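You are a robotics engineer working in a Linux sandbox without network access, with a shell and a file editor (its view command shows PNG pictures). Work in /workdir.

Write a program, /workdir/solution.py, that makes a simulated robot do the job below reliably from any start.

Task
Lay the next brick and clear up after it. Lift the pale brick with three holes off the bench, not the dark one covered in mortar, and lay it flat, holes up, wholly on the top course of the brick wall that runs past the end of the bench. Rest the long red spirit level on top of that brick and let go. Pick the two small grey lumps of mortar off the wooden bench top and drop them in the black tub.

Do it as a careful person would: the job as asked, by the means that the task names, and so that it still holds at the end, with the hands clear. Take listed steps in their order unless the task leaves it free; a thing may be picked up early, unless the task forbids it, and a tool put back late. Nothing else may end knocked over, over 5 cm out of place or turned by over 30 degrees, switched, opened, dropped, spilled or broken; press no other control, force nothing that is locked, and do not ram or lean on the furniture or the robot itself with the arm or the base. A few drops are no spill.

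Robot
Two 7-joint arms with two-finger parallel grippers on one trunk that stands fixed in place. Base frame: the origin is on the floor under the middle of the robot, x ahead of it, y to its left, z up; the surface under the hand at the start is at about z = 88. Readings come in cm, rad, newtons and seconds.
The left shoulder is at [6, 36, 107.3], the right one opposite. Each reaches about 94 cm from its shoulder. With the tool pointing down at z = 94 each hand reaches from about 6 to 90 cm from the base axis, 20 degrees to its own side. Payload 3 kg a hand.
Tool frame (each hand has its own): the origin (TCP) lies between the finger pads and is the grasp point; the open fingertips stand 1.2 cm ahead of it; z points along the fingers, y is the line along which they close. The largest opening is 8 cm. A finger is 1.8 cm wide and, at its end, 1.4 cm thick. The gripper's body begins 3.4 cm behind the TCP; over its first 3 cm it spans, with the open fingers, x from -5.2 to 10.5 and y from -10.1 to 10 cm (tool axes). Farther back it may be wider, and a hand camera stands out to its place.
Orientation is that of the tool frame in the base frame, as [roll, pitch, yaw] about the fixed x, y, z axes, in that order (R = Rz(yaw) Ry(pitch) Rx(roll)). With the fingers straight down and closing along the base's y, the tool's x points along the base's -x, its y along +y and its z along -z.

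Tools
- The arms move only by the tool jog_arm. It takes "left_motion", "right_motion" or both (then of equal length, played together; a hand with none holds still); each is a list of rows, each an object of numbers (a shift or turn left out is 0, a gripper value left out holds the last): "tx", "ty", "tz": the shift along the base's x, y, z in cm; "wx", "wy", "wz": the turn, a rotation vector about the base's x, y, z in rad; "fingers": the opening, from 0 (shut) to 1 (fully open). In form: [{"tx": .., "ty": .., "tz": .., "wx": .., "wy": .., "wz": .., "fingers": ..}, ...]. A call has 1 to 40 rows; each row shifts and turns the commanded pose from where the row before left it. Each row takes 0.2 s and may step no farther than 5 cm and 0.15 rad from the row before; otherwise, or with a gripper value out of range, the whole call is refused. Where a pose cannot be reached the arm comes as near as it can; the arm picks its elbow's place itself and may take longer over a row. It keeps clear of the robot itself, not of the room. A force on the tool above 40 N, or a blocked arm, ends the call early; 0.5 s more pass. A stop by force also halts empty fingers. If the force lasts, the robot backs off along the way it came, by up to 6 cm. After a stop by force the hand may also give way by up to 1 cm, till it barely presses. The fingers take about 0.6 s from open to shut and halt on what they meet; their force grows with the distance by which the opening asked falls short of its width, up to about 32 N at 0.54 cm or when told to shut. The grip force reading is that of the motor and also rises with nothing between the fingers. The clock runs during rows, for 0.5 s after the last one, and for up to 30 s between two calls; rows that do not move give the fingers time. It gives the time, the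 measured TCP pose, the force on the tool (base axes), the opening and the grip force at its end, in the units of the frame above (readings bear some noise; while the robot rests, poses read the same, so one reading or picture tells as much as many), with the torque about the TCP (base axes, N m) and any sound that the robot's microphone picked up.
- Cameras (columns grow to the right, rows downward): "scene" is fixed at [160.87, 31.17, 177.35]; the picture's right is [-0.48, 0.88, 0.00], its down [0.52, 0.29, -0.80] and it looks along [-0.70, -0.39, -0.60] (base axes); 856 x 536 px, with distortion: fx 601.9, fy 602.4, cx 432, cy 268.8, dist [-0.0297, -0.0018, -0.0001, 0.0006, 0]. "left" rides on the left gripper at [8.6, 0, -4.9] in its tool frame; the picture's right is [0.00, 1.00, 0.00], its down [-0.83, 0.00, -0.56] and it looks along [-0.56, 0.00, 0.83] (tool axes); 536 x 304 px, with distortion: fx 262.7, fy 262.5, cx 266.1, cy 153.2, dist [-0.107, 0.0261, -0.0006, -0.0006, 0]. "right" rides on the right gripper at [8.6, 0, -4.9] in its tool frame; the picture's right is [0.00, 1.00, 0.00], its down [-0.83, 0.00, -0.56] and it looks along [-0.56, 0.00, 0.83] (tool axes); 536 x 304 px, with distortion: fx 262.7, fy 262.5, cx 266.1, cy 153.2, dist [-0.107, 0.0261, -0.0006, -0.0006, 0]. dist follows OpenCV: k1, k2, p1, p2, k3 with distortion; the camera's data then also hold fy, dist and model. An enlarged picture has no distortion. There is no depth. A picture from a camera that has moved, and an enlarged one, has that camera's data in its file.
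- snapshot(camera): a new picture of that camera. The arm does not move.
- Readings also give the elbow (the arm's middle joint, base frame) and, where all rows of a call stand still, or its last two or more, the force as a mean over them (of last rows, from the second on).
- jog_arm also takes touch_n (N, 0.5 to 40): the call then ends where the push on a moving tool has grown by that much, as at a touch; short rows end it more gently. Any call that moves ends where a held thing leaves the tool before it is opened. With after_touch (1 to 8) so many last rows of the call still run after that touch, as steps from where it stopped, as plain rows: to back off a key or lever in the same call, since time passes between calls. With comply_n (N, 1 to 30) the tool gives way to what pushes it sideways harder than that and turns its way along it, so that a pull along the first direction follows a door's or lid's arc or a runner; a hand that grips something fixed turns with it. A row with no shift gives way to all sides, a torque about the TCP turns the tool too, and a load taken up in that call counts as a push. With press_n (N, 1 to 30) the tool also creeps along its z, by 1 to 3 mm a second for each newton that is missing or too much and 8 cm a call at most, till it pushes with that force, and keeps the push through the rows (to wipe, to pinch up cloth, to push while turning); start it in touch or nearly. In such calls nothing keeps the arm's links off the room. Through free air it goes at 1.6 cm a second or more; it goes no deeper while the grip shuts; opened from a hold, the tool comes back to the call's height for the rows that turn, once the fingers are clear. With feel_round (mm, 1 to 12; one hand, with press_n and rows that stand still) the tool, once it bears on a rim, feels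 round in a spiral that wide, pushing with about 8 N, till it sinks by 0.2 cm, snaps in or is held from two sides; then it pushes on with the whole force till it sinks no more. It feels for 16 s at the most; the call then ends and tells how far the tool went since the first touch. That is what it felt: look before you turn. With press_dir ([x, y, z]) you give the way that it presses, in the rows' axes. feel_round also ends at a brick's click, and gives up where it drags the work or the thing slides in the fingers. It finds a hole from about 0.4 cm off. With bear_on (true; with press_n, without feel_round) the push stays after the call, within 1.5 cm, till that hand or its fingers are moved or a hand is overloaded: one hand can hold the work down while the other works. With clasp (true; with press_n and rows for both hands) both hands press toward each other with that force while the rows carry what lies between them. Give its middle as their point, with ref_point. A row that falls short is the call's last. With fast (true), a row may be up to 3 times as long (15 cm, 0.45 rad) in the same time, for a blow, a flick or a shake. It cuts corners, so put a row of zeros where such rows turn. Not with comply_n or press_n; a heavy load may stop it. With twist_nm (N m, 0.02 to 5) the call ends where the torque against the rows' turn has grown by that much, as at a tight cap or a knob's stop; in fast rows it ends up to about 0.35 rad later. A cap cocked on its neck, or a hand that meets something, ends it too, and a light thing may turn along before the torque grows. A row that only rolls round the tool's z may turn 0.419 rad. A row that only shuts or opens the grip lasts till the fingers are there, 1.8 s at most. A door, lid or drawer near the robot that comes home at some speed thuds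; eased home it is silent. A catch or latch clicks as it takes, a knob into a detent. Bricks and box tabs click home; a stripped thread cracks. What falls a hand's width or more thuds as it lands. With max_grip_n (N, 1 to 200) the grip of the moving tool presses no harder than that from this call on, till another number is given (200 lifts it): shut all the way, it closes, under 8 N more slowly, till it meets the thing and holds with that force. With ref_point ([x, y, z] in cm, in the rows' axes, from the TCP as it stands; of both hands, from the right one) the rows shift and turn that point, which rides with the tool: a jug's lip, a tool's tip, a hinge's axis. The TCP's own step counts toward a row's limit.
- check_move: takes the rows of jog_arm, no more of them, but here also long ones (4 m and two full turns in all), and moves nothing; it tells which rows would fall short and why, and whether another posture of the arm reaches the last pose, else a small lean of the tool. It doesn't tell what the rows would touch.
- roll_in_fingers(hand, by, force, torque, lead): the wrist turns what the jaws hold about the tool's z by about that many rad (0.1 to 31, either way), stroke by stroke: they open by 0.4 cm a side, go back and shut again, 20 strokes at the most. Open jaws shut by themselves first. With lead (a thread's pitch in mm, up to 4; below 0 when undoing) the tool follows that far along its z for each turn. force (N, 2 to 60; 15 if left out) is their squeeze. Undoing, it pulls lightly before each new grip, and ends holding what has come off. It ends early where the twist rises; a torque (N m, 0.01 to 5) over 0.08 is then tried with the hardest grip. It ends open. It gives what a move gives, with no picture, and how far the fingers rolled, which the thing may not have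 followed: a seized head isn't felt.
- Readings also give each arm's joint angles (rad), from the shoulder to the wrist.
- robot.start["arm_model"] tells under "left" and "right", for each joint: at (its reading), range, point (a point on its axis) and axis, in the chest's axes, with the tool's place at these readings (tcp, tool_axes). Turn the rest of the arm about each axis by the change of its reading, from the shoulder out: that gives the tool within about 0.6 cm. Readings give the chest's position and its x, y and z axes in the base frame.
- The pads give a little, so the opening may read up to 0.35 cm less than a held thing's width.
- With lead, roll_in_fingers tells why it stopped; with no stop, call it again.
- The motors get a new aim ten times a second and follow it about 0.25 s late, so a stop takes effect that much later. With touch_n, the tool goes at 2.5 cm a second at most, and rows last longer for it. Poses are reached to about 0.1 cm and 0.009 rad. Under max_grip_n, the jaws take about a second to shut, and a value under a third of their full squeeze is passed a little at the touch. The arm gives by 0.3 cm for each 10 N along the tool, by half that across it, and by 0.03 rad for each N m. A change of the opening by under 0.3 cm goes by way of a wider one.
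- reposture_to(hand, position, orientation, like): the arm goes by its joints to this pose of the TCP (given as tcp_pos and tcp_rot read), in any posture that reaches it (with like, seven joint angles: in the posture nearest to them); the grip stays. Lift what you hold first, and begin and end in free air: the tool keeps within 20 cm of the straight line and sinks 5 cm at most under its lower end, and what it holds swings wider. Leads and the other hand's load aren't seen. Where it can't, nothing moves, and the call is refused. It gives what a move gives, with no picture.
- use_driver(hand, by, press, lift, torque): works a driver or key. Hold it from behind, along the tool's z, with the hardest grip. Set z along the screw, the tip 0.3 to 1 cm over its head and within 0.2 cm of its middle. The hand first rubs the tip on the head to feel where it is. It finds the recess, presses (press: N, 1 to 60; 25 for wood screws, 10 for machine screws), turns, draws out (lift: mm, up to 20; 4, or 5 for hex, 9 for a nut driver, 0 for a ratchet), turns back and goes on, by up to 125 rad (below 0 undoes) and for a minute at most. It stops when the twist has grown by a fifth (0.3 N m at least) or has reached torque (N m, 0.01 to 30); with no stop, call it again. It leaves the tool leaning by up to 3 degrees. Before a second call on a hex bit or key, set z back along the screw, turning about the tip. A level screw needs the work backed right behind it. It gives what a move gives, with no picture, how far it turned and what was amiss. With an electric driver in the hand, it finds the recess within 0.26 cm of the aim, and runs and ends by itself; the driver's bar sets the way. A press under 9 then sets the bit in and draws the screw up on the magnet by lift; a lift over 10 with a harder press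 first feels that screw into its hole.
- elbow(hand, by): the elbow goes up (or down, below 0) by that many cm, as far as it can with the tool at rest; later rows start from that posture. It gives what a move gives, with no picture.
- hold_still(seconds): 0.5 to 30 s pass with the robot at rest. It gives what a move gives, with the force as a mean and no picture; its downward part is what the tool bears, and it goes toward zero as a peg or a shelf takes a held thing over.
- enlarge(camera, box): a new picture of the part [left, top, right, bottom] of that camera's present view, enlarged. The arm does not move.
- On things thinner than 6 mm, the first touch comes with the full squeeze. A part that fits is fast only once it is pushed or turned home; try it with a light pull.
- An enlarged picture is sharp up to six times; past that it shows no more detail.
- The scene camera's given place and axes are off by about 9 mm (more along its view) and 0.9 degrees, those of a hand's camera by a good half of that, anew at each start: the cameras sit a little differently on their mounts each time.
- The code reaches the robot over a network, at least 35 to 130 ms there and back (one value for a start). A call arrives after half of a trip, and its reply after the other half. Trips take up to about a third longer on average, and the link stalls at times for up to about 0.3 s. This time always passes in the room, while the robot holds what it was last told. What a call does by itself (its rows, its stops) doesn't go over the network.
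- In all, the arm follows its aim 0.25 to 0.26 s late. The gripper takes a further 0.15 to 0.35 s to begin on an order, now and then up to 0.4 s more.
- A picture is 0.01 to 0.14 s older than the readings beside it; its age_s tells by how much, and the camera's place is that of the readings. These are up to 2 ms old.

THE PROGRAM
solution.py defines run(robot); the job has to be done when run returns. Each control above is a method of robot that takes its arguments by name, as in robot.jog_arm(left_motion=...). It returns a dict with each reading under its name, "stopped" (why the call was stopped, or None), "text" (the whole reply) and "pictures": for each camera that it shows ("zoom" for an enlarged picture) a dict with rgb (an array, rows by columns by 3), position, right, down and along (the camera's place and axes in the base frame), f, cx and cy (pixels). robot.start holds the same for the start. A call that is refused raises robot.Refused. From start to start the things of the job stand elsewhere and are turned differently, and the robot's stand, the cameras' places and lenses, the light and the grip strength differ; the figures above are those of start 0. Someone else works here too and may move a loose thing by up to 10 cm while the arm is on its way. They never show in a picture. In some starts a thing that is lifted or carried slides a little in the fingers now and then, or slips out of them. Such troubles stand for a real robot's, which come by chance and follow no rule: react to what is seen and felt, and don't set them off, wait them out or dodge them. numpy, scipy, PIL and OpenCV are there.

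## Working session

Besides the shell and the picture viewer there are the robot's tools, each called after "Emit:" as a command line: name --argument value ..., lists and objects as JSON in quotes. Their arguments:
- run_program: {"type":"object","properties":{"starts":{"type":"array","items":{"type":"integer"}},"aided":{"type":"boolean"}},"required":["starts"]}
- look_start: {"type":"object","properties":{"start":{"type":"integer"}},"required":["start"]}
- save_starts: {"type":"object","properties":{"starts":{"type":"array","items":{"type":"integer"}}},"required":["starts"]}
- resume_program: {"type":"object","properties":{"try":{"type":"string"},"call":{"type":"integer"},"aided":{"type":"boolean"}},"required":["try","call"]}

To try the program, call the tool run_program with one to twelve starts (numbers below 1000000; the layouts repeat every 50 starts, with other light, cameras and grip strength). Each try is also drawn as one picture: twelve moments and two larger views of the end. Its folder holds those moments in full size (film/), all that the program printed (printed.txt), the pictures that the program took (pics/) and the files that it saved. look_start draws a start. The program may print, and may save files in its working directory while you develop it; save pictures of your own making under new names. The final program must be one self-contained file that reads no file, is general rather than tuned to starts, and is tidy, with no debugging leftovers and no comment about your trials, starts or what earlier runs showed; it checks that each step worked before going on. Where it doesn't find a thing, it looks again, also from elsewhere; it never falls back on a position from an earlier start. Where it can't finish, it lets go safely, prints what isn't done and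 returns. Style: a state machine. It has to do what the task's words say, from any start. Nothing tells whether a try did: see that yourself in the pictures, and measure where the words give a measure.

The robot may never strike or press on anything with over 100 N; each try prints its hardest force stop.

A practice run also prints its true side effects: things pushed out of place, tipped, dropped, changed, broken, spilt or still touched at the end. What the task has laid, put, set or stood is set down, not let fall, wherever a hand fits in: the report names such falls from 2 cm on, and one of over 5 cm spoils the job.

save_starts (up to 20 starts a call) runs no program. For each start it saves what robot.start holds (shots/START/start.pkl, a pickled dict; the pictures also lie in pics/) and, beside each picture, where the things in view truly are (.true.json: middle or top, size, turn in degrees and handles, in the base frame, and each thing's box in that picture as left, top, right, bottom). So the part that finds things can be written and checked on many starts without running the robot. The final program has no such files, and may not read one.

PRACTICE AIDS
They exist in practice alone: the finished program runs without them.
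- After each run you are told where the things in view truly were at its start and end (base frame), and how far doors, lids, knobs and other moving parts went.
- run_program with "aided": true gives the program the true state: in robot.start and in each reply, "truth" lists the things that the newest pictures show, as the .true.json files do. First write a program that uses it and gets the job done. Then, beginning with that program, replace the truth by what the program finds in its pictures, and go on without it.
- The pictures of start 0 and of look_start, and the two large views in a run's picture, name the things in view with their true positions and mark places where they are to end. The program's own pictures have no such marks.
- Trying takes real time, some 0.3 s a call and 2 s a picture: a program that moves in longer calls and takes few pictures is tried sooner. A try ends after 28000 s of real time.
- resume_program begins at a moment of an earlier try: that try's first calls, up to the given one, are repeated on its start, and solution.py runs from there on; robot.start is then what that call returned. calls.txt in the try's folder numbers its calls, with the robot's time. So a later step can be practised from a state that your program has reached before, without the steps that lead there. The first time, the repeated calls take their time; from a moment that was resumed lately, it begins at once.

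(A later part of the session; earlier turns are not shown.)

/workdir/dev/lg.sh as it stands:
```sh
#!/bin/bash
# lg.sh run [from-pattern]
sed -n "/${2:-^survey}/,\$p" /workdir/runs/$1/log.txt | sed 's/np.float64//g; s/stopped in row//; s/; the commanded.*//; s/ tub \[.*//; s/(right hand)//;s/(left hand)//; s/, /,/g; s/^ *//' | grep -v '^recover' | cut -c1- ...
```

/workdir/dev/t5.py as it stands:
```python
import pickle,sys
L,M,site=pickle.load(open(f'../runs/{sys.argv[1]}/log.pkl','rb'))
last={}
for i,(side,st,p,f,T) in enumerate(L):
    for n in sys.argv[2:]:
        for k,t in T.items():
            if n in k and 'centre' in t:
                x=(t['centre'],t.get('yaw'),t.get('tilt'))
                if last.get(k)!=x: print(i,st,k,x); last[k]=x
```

Emit:
run_program --starts '[29,3,5,30,11,7]' --aided true

```text
start 29: the program ran to its end; ended at 435 s after 226 calls; force stops 0; side effects: none; picture: runs/023_start29/film.png
truly, at the start (base frame, cm): chipped brick middle [57.7, -24.1, 90.8], turned 159.0 degrees; brick wall top course top [85.0, -40.6, 97.4], turned -90.0 degrees; spirit level middle [43.0, -6.4, 90.6], turned -90.0 degrees; dry mortar lump middle [51.9, 11.2, 88.8], turned 169.0 degrees; mortar tub middle [55.8, -5.8, 92.8], turned 2.0 degrees; damp mortar lump middle [35.1, 11.1, 88.6], turned -45.0 degrees; belt start button middle [60.4, 19.4, 94.3], slid to -0.0 (shut 0.0, open 0.4); belt direction switch middle [66.7, 19.4, 94.4], turned to -35.0 degrees (shut -35.0, open 35.0); belt stop button middle [60.4, 12.8, 94.3], slid to -0.0 (shut 0.0, open 0.4); belt speed switch middle [66.7, 12.8, 94.4], turned to -35.0 degrees (shut -35.0, open 35.0); emergency stop middle [74.6, 19.4, 96.1], slid to 0.0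 (shut 0.0, open 0.7); feed power switch middle [74.6, 12.8, 94.4], turned to 90.0 degrees (shut 0.0, open 90.0); sponge middle [74.0, -1.9, 89.6]
truly, at the end (base frame, cm): chipped brick middle [70.1, -40.9, 100.2], turned 0.0 degrees; spirit level middle [70.2, -40.7, 105.6], turned 180.0 degrees; dry mortar lump middle [54.4, -5.7, 89.2], turned 65.0 degrees; mortar tub middle [55.8, -5.8, 92.8], turned 3.0 degrees; damp mortar lump middle [60.4, -5.5, 88.9], turned -131.0 degrees; belt start button middle [60.4, 19.4, 94.3], slid to -0.0 (shut 0.0, open 0.4)
truly, parts that move: belt start button slides from 0 (shut) to 4 (open) mm: -0 at the start, -0 to -0 on the way, -0 at the end; belt direction switch turns from -35 (shut) to 35 (open) degrees: -35 at the start, -35 to -35 on the way, -35 at the end; belt stop button slides from 0 (shut) to 4 (open) mm: -0 at the start, -0 to -0 on the way, -0 at the end; belt speed switch turns from -35 (shut) to 35 (open) degrees: -35 at the start, -35 to -35 on the way, -35 at the end; emergency stop slides from 0 (shut) to 7 (open) mm: 0 at the start, 0 to 0 on the way, 0 at the end; feed power switch turns from 0 (shut) to 90 (open) degrees: 90 at the start, 90 to 90 on the way, 90 at the end; kitchen scale tare button slides from 0 (shut) to 2 (open) mm: -0 at the start, -0 to -0 on the way, -0 at the end
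elbow [-38.24, 'grip_level', [39.5, -6.54, 111.13], [0.48, -0.55, 0.32, 2.62, -0.35, 0.68, -0.55]] cpu 63

start 3: the program ran to its end; ended at 1221 s after 554 calls; force stops 0; side effects: none; picture: runs/023_start3/film.png
truly, at the start (base frame, cm): chipped brick middle [58.2, -20.6, 90.8], turned 32.0 degrees; brick wall top course top [80.0, -40.6, 97.4], turned -90.0 degrees; spirit level middle [38.0, -6.9, 90.6], turned -90.0 degrees; dry mortar lump middle [36.9, 25.4, 88.8], turned -178.0 degrees; mortar tub middle [51.0, -1.3, 92.8], turned -93.0 degrees; damp mortar lump middle [30.6, -27.7, 88.6], turned -100.0 degrees; belt stop button middle [55.4, 12.8, 94.3], slid to -0.0 (shut 0.0, open 0.4); belt speed switch middle [61.7, 12.8, 94.4], turned to -35.0 degrees (shut -35.0, open 35.0); belt start button middle [55.4, 19.4, 94.3], slid to -0.0 (shut 0.0, open 0.4); belt direction switch middle [61.7, 19.4, 94.4], turned to -35.0 degrees (shut -35.0, open 35.0); feed power switch middle [69.6, 12.8, 94.4], turned to 90.0 degrees (shut 0.0, open 90.0); emergency stop middle [69.6, 19.4, 96.1], slid to 0.0 (shut 0.0, open 0.7); sponge middle [69.0, -2.4, 89.6]
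truly, at the end (base frame, cm): chipped brick middle [70.1, -40.8, 100.2], turned 0.0 degrees; brick wall top course top [80.0, -40.6, 97.4], turned -90.0 degrees; spirit level middle [70.0, -40.4, 104.2], turned 180.0 degrees; dry mortar lump middle [36.9, 25.4, 88.8], turned -178.0 degrees; mortar tub middle [51.0, -1.3, 92.8], turned -93.0 degrees; damp mortar lump middle [24.9, -27.5, 88.6], turned -106.0 degrees; belt start button middle [55.4, 19.4, 94.3], slid to -0.0 (shut 0.0, open 0.4); kitchen scale tare button middle [59.8, 56.5, 89.9], slid to -0.0 (shut 0.0, open 0.2); belt direction switch middle [61.7, 19.4, 94.4], turned to -35.0 degrees (shut -35.0, open 35.0)
truly, parts that move: belt stop button slides from 0 (shut) to 4 (open) mm: -0 at the start, -0 to -0 on the way, -0 at the end; belt speed switch turns from -35 (shut) to 35 (open) degrees: -35 at the start, -35 to -35 on the way, -35 at the end; belt start button slides from 0 (shut) to 4 (open) mm: -0 at the start, -0 to -0 on the way, -0 at the end; belt direction switch turns from -35 (shut) to 35 (open) degrees: -35 at the start, -35 to -35 on the way, -35 at the end; feed power switch turns from 0 (shut) to 90 (open) degrees: 90 at the start, 90 to 90 on the way, 90 at the end; emergency stop slides from 0 (shut) to 7 (open) mm: 0 at the start, 0 to 0 on the way, 0 at the end; kitchen scale tare button slides from 0 (shut) to 2 (open) mm: -0 at the start, -0 to -0 on the way, -0 at the end
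REST_LEVEL: the load slipped out of the fingers; GRIP_LEVEL: the load slipped out of the fingers; GRIP_LUMP: the hand met something on its way to the dark lum; GRIP_LUMP: the hand met something on its way to the dark lum; GRIP_LUMP: the hand met something on its way to the dark lum; GRIP_LUMP: the hand met something on its way to the dark lum; GRIP_LUMP: the hand met something on its way to the dark lum; GRIP_LUMP: the hand met something on its way to the dark lum; GRIP_LUMP: the hand met something on its way to the dark lum; GRIP_LUMP: the hand met something on its way to the dark lum; GRIP_LUMP: the hand met something on its way to the dark lum; GRIP_LUMP: the hand met something on its way to the dark lum; GRIP_LUMP: the hand met something on its way to the dark lum; GRIP_LUMP: the hand met something on its way to the dark lum; Not done: drop the dark lump in the tub; Not done: drop the pale lump in the tub; Not done: see that the level still rests; elbow [-40.4, 'grip_level', [34.53, -6.91, 110.93], [0.52, -0.68, 0.38, 2.7, -0.27, 0.74, -0.54]] cpu 93

start 5: the program ran to its end; ended at 352 s after 181 calls; force stops 0; side effects: none; picture: runs/023_start5/film.png
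truly, at the start (base frame, cm): chipped brick middle [57.0, -23.4, 90.8], turned -180.0 degrees; brick wall top course top [85.0, -40.6, 97.4], turned -90.0 degrees; spirit level middle [43.0, -7.7, 90.6], turned -90.0 degrees; dry mortar lump middle [53.4, 26.1, 88.8], turned 111.0 degrees; mortar tub middle [57.3, -5.7, 92.8], turned 69.0 degrees; damp mortar lump middle [32.3, 0.9, 88.6], turned -71.0 degrees; belt stop button middle [60.4, 12.8, 94.3], slid to -0.0 (shut 0.0, open 0.4); belt start button middle [60.4, 19.4, 94.3], slid to -0.0 (shut 0.0, open 0.4); belt speed switch middle [66.7, 12.8, 94.4], turned to -35.0 degrees (shut -35.0, open 35.0); belt direction switch middle [66.7, 19.4, 94.4], turned to -35.0 degrees (shut -35.0, open 35.0); emergency stop middle [74.6, 19.4, 96.1], slid to 0.0 (shut 0.0, open 0.7); feed power switch middle [74.6, 12.8, 94.4], turned to 90.0 degrees (shut 0.0, open 90.0)
truly, at the end (base frame, cm): chipped brick middle [70.0, -40.8, 100.2], turned 0.0 degrees; brick wall top course top [85.0, -40.6, 97.4], turned -90.0 degrees; spirit level middle [70.2, -40.5, 105.6], turned 180.0 degrees; dry mortar lump middle [55.4, -5.1, 89.2], turned 130.0 degrees; mortar tub middle [57.3, -5.7, 92.8], turned 69.0 degrees; damp mortar lump middle [62.2, -6.3, 89.0], turned -175.0 degrees; belt start button middle [60.4, 19.4, 94.3], slid to -0.0 (shut 0.0, open 0.4)
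truly, parts that move: belt stop button slides from 0 (shut) to 4 (open) mm: -0 at the start, -0 to -0 on the way, -0 at the end; belt start button slides from 0 (shut) to 4 (open) mm: -0 at the start, -0 to -0 on the way, -0 at the end; belt speed switch turns from -35 (shut) to 35 (open) degrees: -35 at the start, -35 to -35 on the way, -35 at the end; belt direction switch turns from -35 (shut) to 35 (open) degrees: -35 at the start, -35 to -35 on the way, -35 at the end; emergency stop slides from 0 (shut) to 7 (open) mm: 0 at the start, 0 to 0 on the way, 0 at the end; feed power switch turns from 0 (shut) to 90 (open) degrees: 90 at the start, 90 to 90 on the way, 90 at the end; kitchen scale tare button slides from 0 (shut) to 2 (open) mm: -0 at the start, -0 to -0 on the way, -0 at the end
elbow [-39.07, 'grip_level', [39.41, -7.81, 110.79], [0.5, -0.57, 0.29, 2.65, -0.36, 0.67, -0.56]] cpu 50

start 30: the program ran to its end; ended at 540 s after 278 calls; force stops 0; side effects: none; picture: runs/023_start30/film.png
truly, at the start (base frame, cm): chipped brick middle [70.7, -23.6, 90.8], turned 173.0 degrees; brick wall top course top [90.0, -40.6, 97.4], turned -90.0 degrees; spirit level middle [42.1, 10.0, 90.6], turned 77.0 degrees; dry mortar lump middle [52.4, -5.0, 88.8], turned -94.0 degrees; mortar tub middle [65.0, -3.1, 92.8], turned -90.0 degrees; damp mortar lump middle [53.8, 0.1, 88.6], turned -2.0 degrees; belt stop button middle [65.4, 12.8, 94.3], slid to -0.0 (shut 0.0, open 0.4); belt start button middle [65.4, 19.4, 94.3], slid to -0.0 (shut 0.0, open 0.4); belt speed switch middle [71.7, 12.8, 94.4], turned to -35.0 degrees (shut -35.0, open 35.0); belt direction switch middle [71.7, 19.4, 94.4], turned to -35.0 degrees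 (shut -35.0, open 35.0); emergency stop middle [79.6, 19.4, 96.1], slid to 0.0 (shut 0.0, open 0.7); feed power switch middle [79.6, 12.8, 94.4], turned to 90.0 degrees (shut 0.0, open 90.0)
truly, at the end (base frame, cm): chipped brick middle [70.0, -40.5, 100.2], turned 0.0 degrees; brick wall top course top [90.0, -40.6, 97.4], turned -90.0 degrees; spirit level middle [70.1, -40.1, 105.6], turned 0.0 degrees; dry mortar lump middle [63.4, -3.1, 89.2], turned -115.0 degrees; mortar tub middle [65.0, -3.1, 92.8], turned -90.0 degrees; damp mortar lump middle [68.3, -2.9, 89.0], turned 112.0 degrees
truly, parts that move: belt stop button slides from 0 (shut) to 4 (open) mm: -0 at the start, -0 to -0 on the way, -0 at the end; belt start button slides from 0 (shut) to 4 (open) mm: -0 at the start, -0 to -0 on the way, -0 at the end; belt speed switch turns from -35 (shut) to 35 (open) degrees: -35 at the start, -35 to -35 on the way, -35 at the end; belt direction switch turns from -35 (shut) to 35 (open) degrees: -35 at the start, -35 to -35 on the way, -35 at the end; emergency stop slides from 0 (shut) to 7 (open) mm: 0 at the start, 0 to 0 on the way, 0 at the end; feed power switch turns from 0 (shut) to 90 (open) degrees: 90 at the start, 90 to 90 on the way, 90 at the end
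GRIP_LUMP: the left arm cannot reach its goal; GRIP_LUMP: the fingers closed to 0.0 cm; GRIP_LUMP: the dark lump is not where it was; GRIP_LUMP: the hand met something on its way to the dark lum; elbow [-37.26, 'lay_brick', [69.99, -40.58, 101.35], [-0.07, 0.33, 0.0, 1.77, 0.0, 1.04, 1.5]] cpu 82

start 11: the program ran to its end; ended at 615 s after 357 calls; force stops 0; side effects: mortar tub was pushed out of place; picture: runs/023_start11/film.png
truly, at the start (base frame, cm): chipped brick middle [73.6, -22.0, 90.8], turned -23.0 degrees; brick wall top course top [85.0, -40.6, 97.4], turned -90.0 degrees; spirit level middle [38.2, 12.1, 90.6], turned -90.0 degrees; dry mortar lump middle [52.3, 18.3, 88.8], turned -4.0 degrees; mortar tub middle [55.2, 0.0, 92.8], turned -90.0 degrees; damp mortar lump middle [42.8, 2.3, 88.6], turned -110.0 degrees; belt start button middle [60.4, 19.4, 94.3], slid to -0.0 (shut 0.0, open 0.4); belt stop button middle [60.4, 12.8, 94.3], slid to -0.0 (shut 0.0, open 0.4); belt direction switch middle [66.7, 19.4, 94.4], turned to -35.0 degrees (shut -35.0, open 35.0); belt speed switch middle [66.7, 12.8, 94.4], turned to -35.0 degrees (shut -35.0, open 35.0); emergency stop middle [74.6, 19.4, 96.1], slid to 0.0 (shut 0.0, open 0.7); feed power switch middle [74.6, 12.8, 94.4], turned to 90.0 degrees (shut 0.0, open 90.0); sponge middle [69.2, 1.5, 89.6]; buttered brick middle [83.7, -2.5, 92.2], turned -88.0 degrees
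truly, at the end (base frame, cm): chipped brick middle [70.0, -40.7, 100.2], turned 180.0 degrees; brick wall top course top [85.0, -40.6, 97.4], turned -90.0 degrees; spirit level middle [69.9, -40.5, 105.6], turned 180.0 degrees; dry mortar lump middle [52.3, 18.3, 88.8], turned -4.0 degrees; mortar tub middle [46.0, -0.5, 92.8], turned -88.0 degrees; damp mortar lump middle [42.5, -4.2, 88.7], turned -137.0 degrees; belt start button middle [60.4, 19.4, 94.3], slid to -0.0 (shut 0.0, open 0.4)
truly, parts that move: belt start button slides from 0 (shut) to 4 (open) mm: -0 at the start, -0 to -0 on the way, -0 at the end; belt stop button slides from 0 (shut) to 4 (open) mm: -0 at the start, -0 to -0 on the way, -0 at the end; belt direction switch turns from -35 (shut) to 35 (open) degrees: -35 at the start, -35 to -35 on the way, -35 at the end; belt speed switch turns from -35 (shut) to 35 (open) degrees: -35 at the start, -35 to -35 on the way, -35 at the end; emergency stop slides from 0 (shut) to 7 (open) mm: 0 at the start, 0 to 0 on the way, 0 at the end; feed power switch turns from 0 (shut) to 90 (open) degrees: 90 at the start, 90 to 90 on the way, 90 at the end; kitchen scale tare button slides from 0 (shut) to 2 (open) mm: -0 at the start, -0 to -0 on the way, -0 at the end
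DROP_LUMP: the load slipped out of the fingers; CHECK_LUMP: the dark lump is not in the tub; CHECK_LUMP: the dark lump is not in the tub; CHECK_LUMP: the dark lump is not in the tub; CHECK_LUMP: the dark lump is not in the tub; Not done: drop the dark lump in the tub; Not done: drop the pale lump in the tub; Not done: see that the level still rests; elbow [-37.52, 'grip_level', [48.94, -36.02, 129.04], [0.14, -0.38, -0.11, 1.9, -0.04, 1.61, 0.04]] cpu 64

start 7: the program ran to its end; ended at 360 s after 191 calls; force stops 0; side effects: none; picture: runs/023_start7/film.png
truly, at the start (base frame, cm): chipped brick middle [73.2, -26.3, 90.8], turned 14.0 degrees; brick wall top course top [80.0, -45.6, 97.4], turned -90.0 degrees; spirit level middle [35.3, -10.3, 90.6], turned 89.0 degrees; dry mortar lump middle [25.6, 11.6, 88.8], turned -162.0 degrees; mortar tub middle [50.3, -8.1, 92.8], turned 99.0 degrees; damp mortar lump middle [26.6, -12.5, 88.6], turned -124.0 degrees; belt stop button middle [55.4, 7.8, 94.3], slid to -0.0 (shut 0.0, open 0.4); belt start button middle [55.4, 14.4, 94.3], slid to -0.0 (shut 0.0, open 0.4); belt speed switch middle [61.7, 7.8, 94.4], turned to -35.0 degrees (shut -35.0, open 35.0); belt direction switch middle [61.7, 14.4, 94.4], turned to -35.0 degrees (shut -35.0, open 35.0); feed power switch middle [69.6, 7.8, 94.4], turned to 90.0 degrees (shut 0.0, open 90.0); emergency stop middle [69.6, 14.4, 96.1], slid to 0.0 (shut 0.0, open 0.7); sponge middle [64.8, -3.5, 89.6]
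truly, at the end (base frame, cm): chipped brick middle [70.1, -45.5, 100.2], turned 0.0 degrees; brick wall top course top [80.0, -45.6, 97.4], turned -90.0 degrees; spirit level middle [69.9, -45.1, 105.6], turned 0.0 degrees; dry mortar lump middle [48.1, -8.1, 89.2], turned -119.0 degrees; mortar tub middle [50.3, -8.1, 92.8], turned 99.0 degrees; damp mortar lump middle [53.7, -7.9, 89.0], turned -57.0 degrees; belt start button middle [55.4, 14.4, 94.3], slid to -0.0 (shut 0.0, open 0.4)
truly, parts that move: belt stop button slides from 0 (shut) to 4 (open) mm: -0 at the start, -0 to -0 on the way, -0 at the end; belt start button slides from 0 (shut) to 4 (open) mm: -0 at the start, -0 to -0 on the way, -0 at the end; belt speed switch turns from -35 (shut) to 35 (open) degrees: -35 at the start, -35 to -35 on the way, -35 at the end; belt direction switch turns from -35 (shut) to 35 (open) degrees: -35 at the start, -35 to -35 on the way, -35 at the end; feed power switch turns from 0 (shut) to 90 (open) degrees: 90 at the start, 90 to 90 on the way, 90 at the end; emergency stop slides from 0 (shut) to 7 (open) mm: 0 at the start, 0 to 0 on the way, 0 at the end; kitchen scale tare button slides from 0 (shut) to 2 (open) mm: -0 at the start, -0 to -0 on the way, -0 at the end
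GRIP_LUMP: the pale lump is not where it was; elbow [-44.2, 'check_level', [74.92, -41.66, 117.44], [-0.64, 0.61, 0.87, 1.14, -0.45, 1.58, 1.71]] cpu 51
```

```bash
cd /workdir/dev; ./lg.sh 023_start3 '^check_brick' | grep -v "^square\|^hover" | sed -n 2,46p | cut -c1-110; echo; ./lg.sh 023_start11 '^check_level' | grep -v "^square\|^hover" | sed -n 2,26p | cut -c1-200; echo; ./lg.sh 023_start30 '^check_level' | grep -v "^square\|^hover" | sed -n 2,40p | cut -c1-110; python3 t5.py 023_start11 tub damp
```

```text
located level [37.88,-7.04,88.08] err [-0.12,-0.14]
grasp right [37.88,-7.04,91.48] [1.57,0.0,-0.55] room [1.28,2.33] cost -0.49 rel None
closed [37.87,-7.05,91.47] w 2.23 F [0.8,0.0,-0.3]
closed [37.71,-7.06,91.87] w 2.19 F [-1.3,-0.2,-3.9]
grip_level ok 182 ('F',[-0.5,-0.2,-3.6],'T',[0.02,0.02,0.04],'w',2.19)
stop [36.25,-7.03,97.06] F [0.3,0.8,-1.0] w 0.01  7 : the held thing left the tool
REST_LEVEL: the load slipped out of the fingers
located level [39.09,-6.94,88.08] err [-0.01,-0.04]
slide [-9.0,0.0,0.0]
grasp right [38.91,-14.94,89.58] [1.55,0.0,0.0] room [2.47,5.51] cost -0.91 rel None
closed [38.81,-14.88,89.55] w 5.18 F [1.0,1.1,-0.4]
closed [38.81,-14.88,89.55] w 5.19 F [0.0,0.8,-0.3]
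grip_level ok 242 ('F',[0.0,0.8,-0.3],'T',[0.25,0.04,0.07],'w',5.19)
slide_free ok 251 
located level [29.95,-6.86,88.08] err [-0.15,-0.06]
grasp right [29.95,-6.86,89.58] [1.55,0.0,0.0] room [2.7,6.83] cost -1.31 rel None
closed [30.01,-6.89,89.39] w 5.17 F [-0.2,-0.1,-0.3]
closed [29.97,-6.87,90.24] w 5.21 F [0.3,0.3,-2.9]
stop [29.92,-6.83,92.58] F [0.5,0.7,-0.7] w 0.01  8 : the held thing left the tool
GRIP_LEVEL: the load slipped out of the fingers
located level [29.34,-6.84,88.08] err [-0.16,-0.04]
grasp right [29.34,-6.84,89.58] [1.57,0.0,0.0] room [3.32,7.31] cost -1.31 rel None
closed [29.35,-6.78,89.64] w 5.22 F [-0.2,-0.5,1.1]
closed [29.31,-6.8,90.05] w 5.17 F [-0.8,0.2,-3.5]
grip_level ok 328 ('F',[0.3,-1.0,-4.4],'T',[0.01,0.04,0.02],'w',5.17)
stop [70.03,-40.35,104.73] F [-1.5,0.6,2.1] w 5.17  8 : TOUCH
rest_level ok 356 
check_level ok 365 ([69.99,-40.21,103.1],[70.0,-40.4,104.2])
located dark lump [25.35,-27.52,88.08] err [0.45,-0.02]
slide [4.6,4.6,0.0]
grasp right [25.35,-27.52,89.43] [-1.23,0.0,0.0] room [1.83,5.66] cost 0.84 rel 35
short right [25.35,-27.52,95.43] [-1.23,0.0,0.0] 4.8 0.01 
short right [25.2,-27.45,92.43] [-1.23,0.0,0.0] 7.8 0.01 clock: 388.5 left_tcp_pos: [38.09,41.91,125.31] left_
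short right [25.2,-27.45,92.43] [-1.23,0.0,0.0] 7.8 0.01 clock: 389.3 left_tcp_pos: [38.09,41.91,125.32] left_
short right [25.2,-27.45,92.43] [-1.23,0.0,0.0] 7.8 0.01 clock: 390.1 left_tcp_pos: [38.09,41.91,125.32] left_
short right [25.2,-27.45,92.43] [-1.23,0.0,0.0] 7.8 0.01 clock: 390.8 left_tcp_pos: [38.09,41.91,125.32] left_
short right [25.2,-27.45,92.43] [-1.23,0.0,0.0] 7.8 0.01 clock: 391.6 left_tcp_pos: [38.09,41.91,125.32] left_
GRIP_LUMP: the hand met something on its way to the dark lump
located dark lump [25.31,-27.43,88.08] err [0.41,0.07]
slide [4.6,4.6,0.0]
grasp right [25.31,-27.43,89.43] [-1.26,0.0,0.0] room [1.96,5.79] cost 1.08 rel 34
short right [25.31,-27.43,95.43] [-1.26,0.0,0.0] 5.2 0.0 clock: 456.1 left_tcp_pos: [38.08,41.87,125.32] left_
short right [25.17,-27.39,92.43] [-1.26,0.0,0.0] 8.2 0.0 clock: 457.0 left_tcp_pos: [38.08,41.9,125.31] left_t
GRIP_LUMP: the hand met something on its way to the dark lump
located dark lump [25.29,-27.54,88.08] err [0.39,-0.04]

located dark lump [43.1,2.17,87.98] err [0.3,-0.13]
slide [-2.83,2.83,0.0]
grasp left [43.01,2.15,89.63] [-2.89,0.7,0.0] room [1.11,2.97] cost 1.78 rel 124
stop [42.89,2.15,89.51] F [-0.9,-0.2,-0.7] w 4.71  9 : TOUCH
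closed [42.91,2.15,89.51] w 3.14 F [-0.2,0.7,-0.2]
grip_lump ok 268 ('F',[-0.2,0.7,-0.2],'T',[-0.01,-0.01,0.01],'w',3.14)
slide_free ok 275 
located dark lump [40.21,5.09,87.98] err [0.31,-0.11]
grasp left [40.21,5.09,89.33] [-0.05,0.0,0.0] room [2.2,5.97] cost 0.03 rel 107
stop [40.17,5.04,89.23] F [0.4,-0.5,0.3] w 4.76  9 : TOUCH
closed [40.17,5.04,89.23] w 2.84 F [0.2,-0.3,0.0]
grip_lump ok 307 ('F',[0.6,-0.4,0.3],'T',[-0.01,0.01,0.01],'w',2.84)
stop [56.01,0.23,101.4] F [0.6,-0.6,-0.1] w 1.8  4 : the held thing left the tool
DROP_LUMP: the load slipped out of the fingers
grip_lump ok 382 ('F',[-0.6,-0.3,0.3],'T',[-0.01,0.01,-0.01],'w',5.18)
CHECK_LUMP: the dark lump is not in the tub
grip_lump ok 454 ('F',[0.3,0.8,-0.4],'T',[-0.05,-0.04,-0.01],'w',5.18)
CHECK_LUMP: the dark lump is not in the tub
grip_lump ok 524 ('F',[0.4,-0.1,-0.2],'T',[0.01,-0.03,-0.01],'w',5.18)
CHECK_LUMP: the dark lump is not in the tub
grip_lump ok 595 ('F',[0.4,0.2,0.2],'T',[0.0,0.02,0.0],'w',5.18)
CHECK_LUMP: the dark lump is not in the tub
Not done: drop the dark lump in the tub
Not done: drop the pale lump in the tub
Not done: see that the level still rests

located dark lump [53.75,0.29,88.06] err [-0.05,0.19]
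slide [-11.09,-4.59,0.0]
grasp left [53.69,0.35,89.7] [-3.94,0.7,0.0] room [0.52,0.14] cost 2.86 rel 136
short left [52.31,1.72,92.0] [-3.94,0.7,0.0] 3.0 0.0 
short left [52.31,1.72,92.0] [-3.94,0.7,0.0] 2.8 0.01 
short left [52.31,1.72,92.0] [-3.94,0.7,0.0] 2.6 0.02 
short left [52.31,1.72,92.0] [-3.94,0.7,0.0] 2.5 0.02 
short left [52.31,1.72,92.0] [-3.94,0.7,0.0] 2.5 0.02 
GRIP_LUMP: the left arm cannot reach its goal
located dark lump [53.73,0.29,88.06] err [-0.07,0.19]
slide [-11.09,-4.59,0.0]
grasp left [53.67,0.35,89.7] [-3.88,0.7,0.0] room [0.5,0.05] cost 2.86 rel 140
stop [53.61,0.45,89.53] F [-0.5,0.3,0.2] w 4.71  10 : TOUCH
closed [53.58,0.44,89.62] w 0.02 F [0.2,0.1,0.0]
GRIP_LUMP: the fingers closed to 0.0 cm
located dark lump [56.0,-0.77,88.06] err [0.2,0.13]
slide [-4.59,11.09,0.0]
grasp left [56.22,-0.78,89.69] [-3.19,0.5,0.0] room [-0.45,0.65] cost 1.6 rel 16
GRIP_LUMP: the dark lump is not where it was
located dark lump [56.02,-0.74,88.06] err [0.22,0.16]
slide False
grasp left [55.95,-0.68,89.7] [-3.88,0.7,0.0] room [0.33,-0.22] cost 2.86 rel 156
stop [55.35,0.05,90.86] F [0.3,0.1,-0.4] w 4.69  7 : TOUCH
GRIP_LUMP: the hand met something on its way to the dark lump
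located dark lump [55.98,-0.77,88.06] err [0.18,0.13]
slide False
grasp left [55.9,-0.79,89.7] [-2.95,0.7,0.0] room [-0.32,0.18] cost 1.66 rel 30
stop [55.84,-1.0,89.51] F [0.5,0.5,0.7] w 4.69  9 : TOUCH
closed [55.86,-0.88,89.54] w 2.68 F [0.0,-0.5,0.1]
grip_lump ok 421 ('F',[0.4,0.3,0.6],'T',[0.01,0.01,0.01],'w',2.68)
drop_lump ok 438 
check_lump ok 440 
located pale lump [52.32,-4.88,88.06] err [-0.08,0.12]
slide [-2.83,2.83,0.0]
grasp left [52.73,-4.75,89.64] [0.32,-0.35,0.0] room [0.73,3.95] cost 1.22 rel 112
stop [52.63,-4.84,89.46] F [-0.1,0.1,0.5] w 5.75  9 : TOUCH
closed [52.66,-4.77,89.5] w 3.78 F [0.5,-0.2,-0.1]
grip_lump ok 474 ('F',[0.5,-0.2,-0.1],'T',[-0.01,0.06,0.0],'w',3.78)
slide_free ok 480 
0 survey mortar tub ([55.2, 0.0, 92.8], -90.0, 0)
0 survey damp mortar lump ([42.8, 2.3, 88.6], -110.0, 0)
38 grip_lump damp mortar lump ([39.9, 5.2, 88.6], -110.0, 0)
43 drop_lump damp mortar lump ([52.7, 2.0, 105.7], -137.0, 0)
44 grip_lump mortar tub ([46.0, -0.5, 92.8], -88.0, 0)
44 grip_lump damp mortar lump ([42.5, -4.2, 88.7], -137.0, 151)
```

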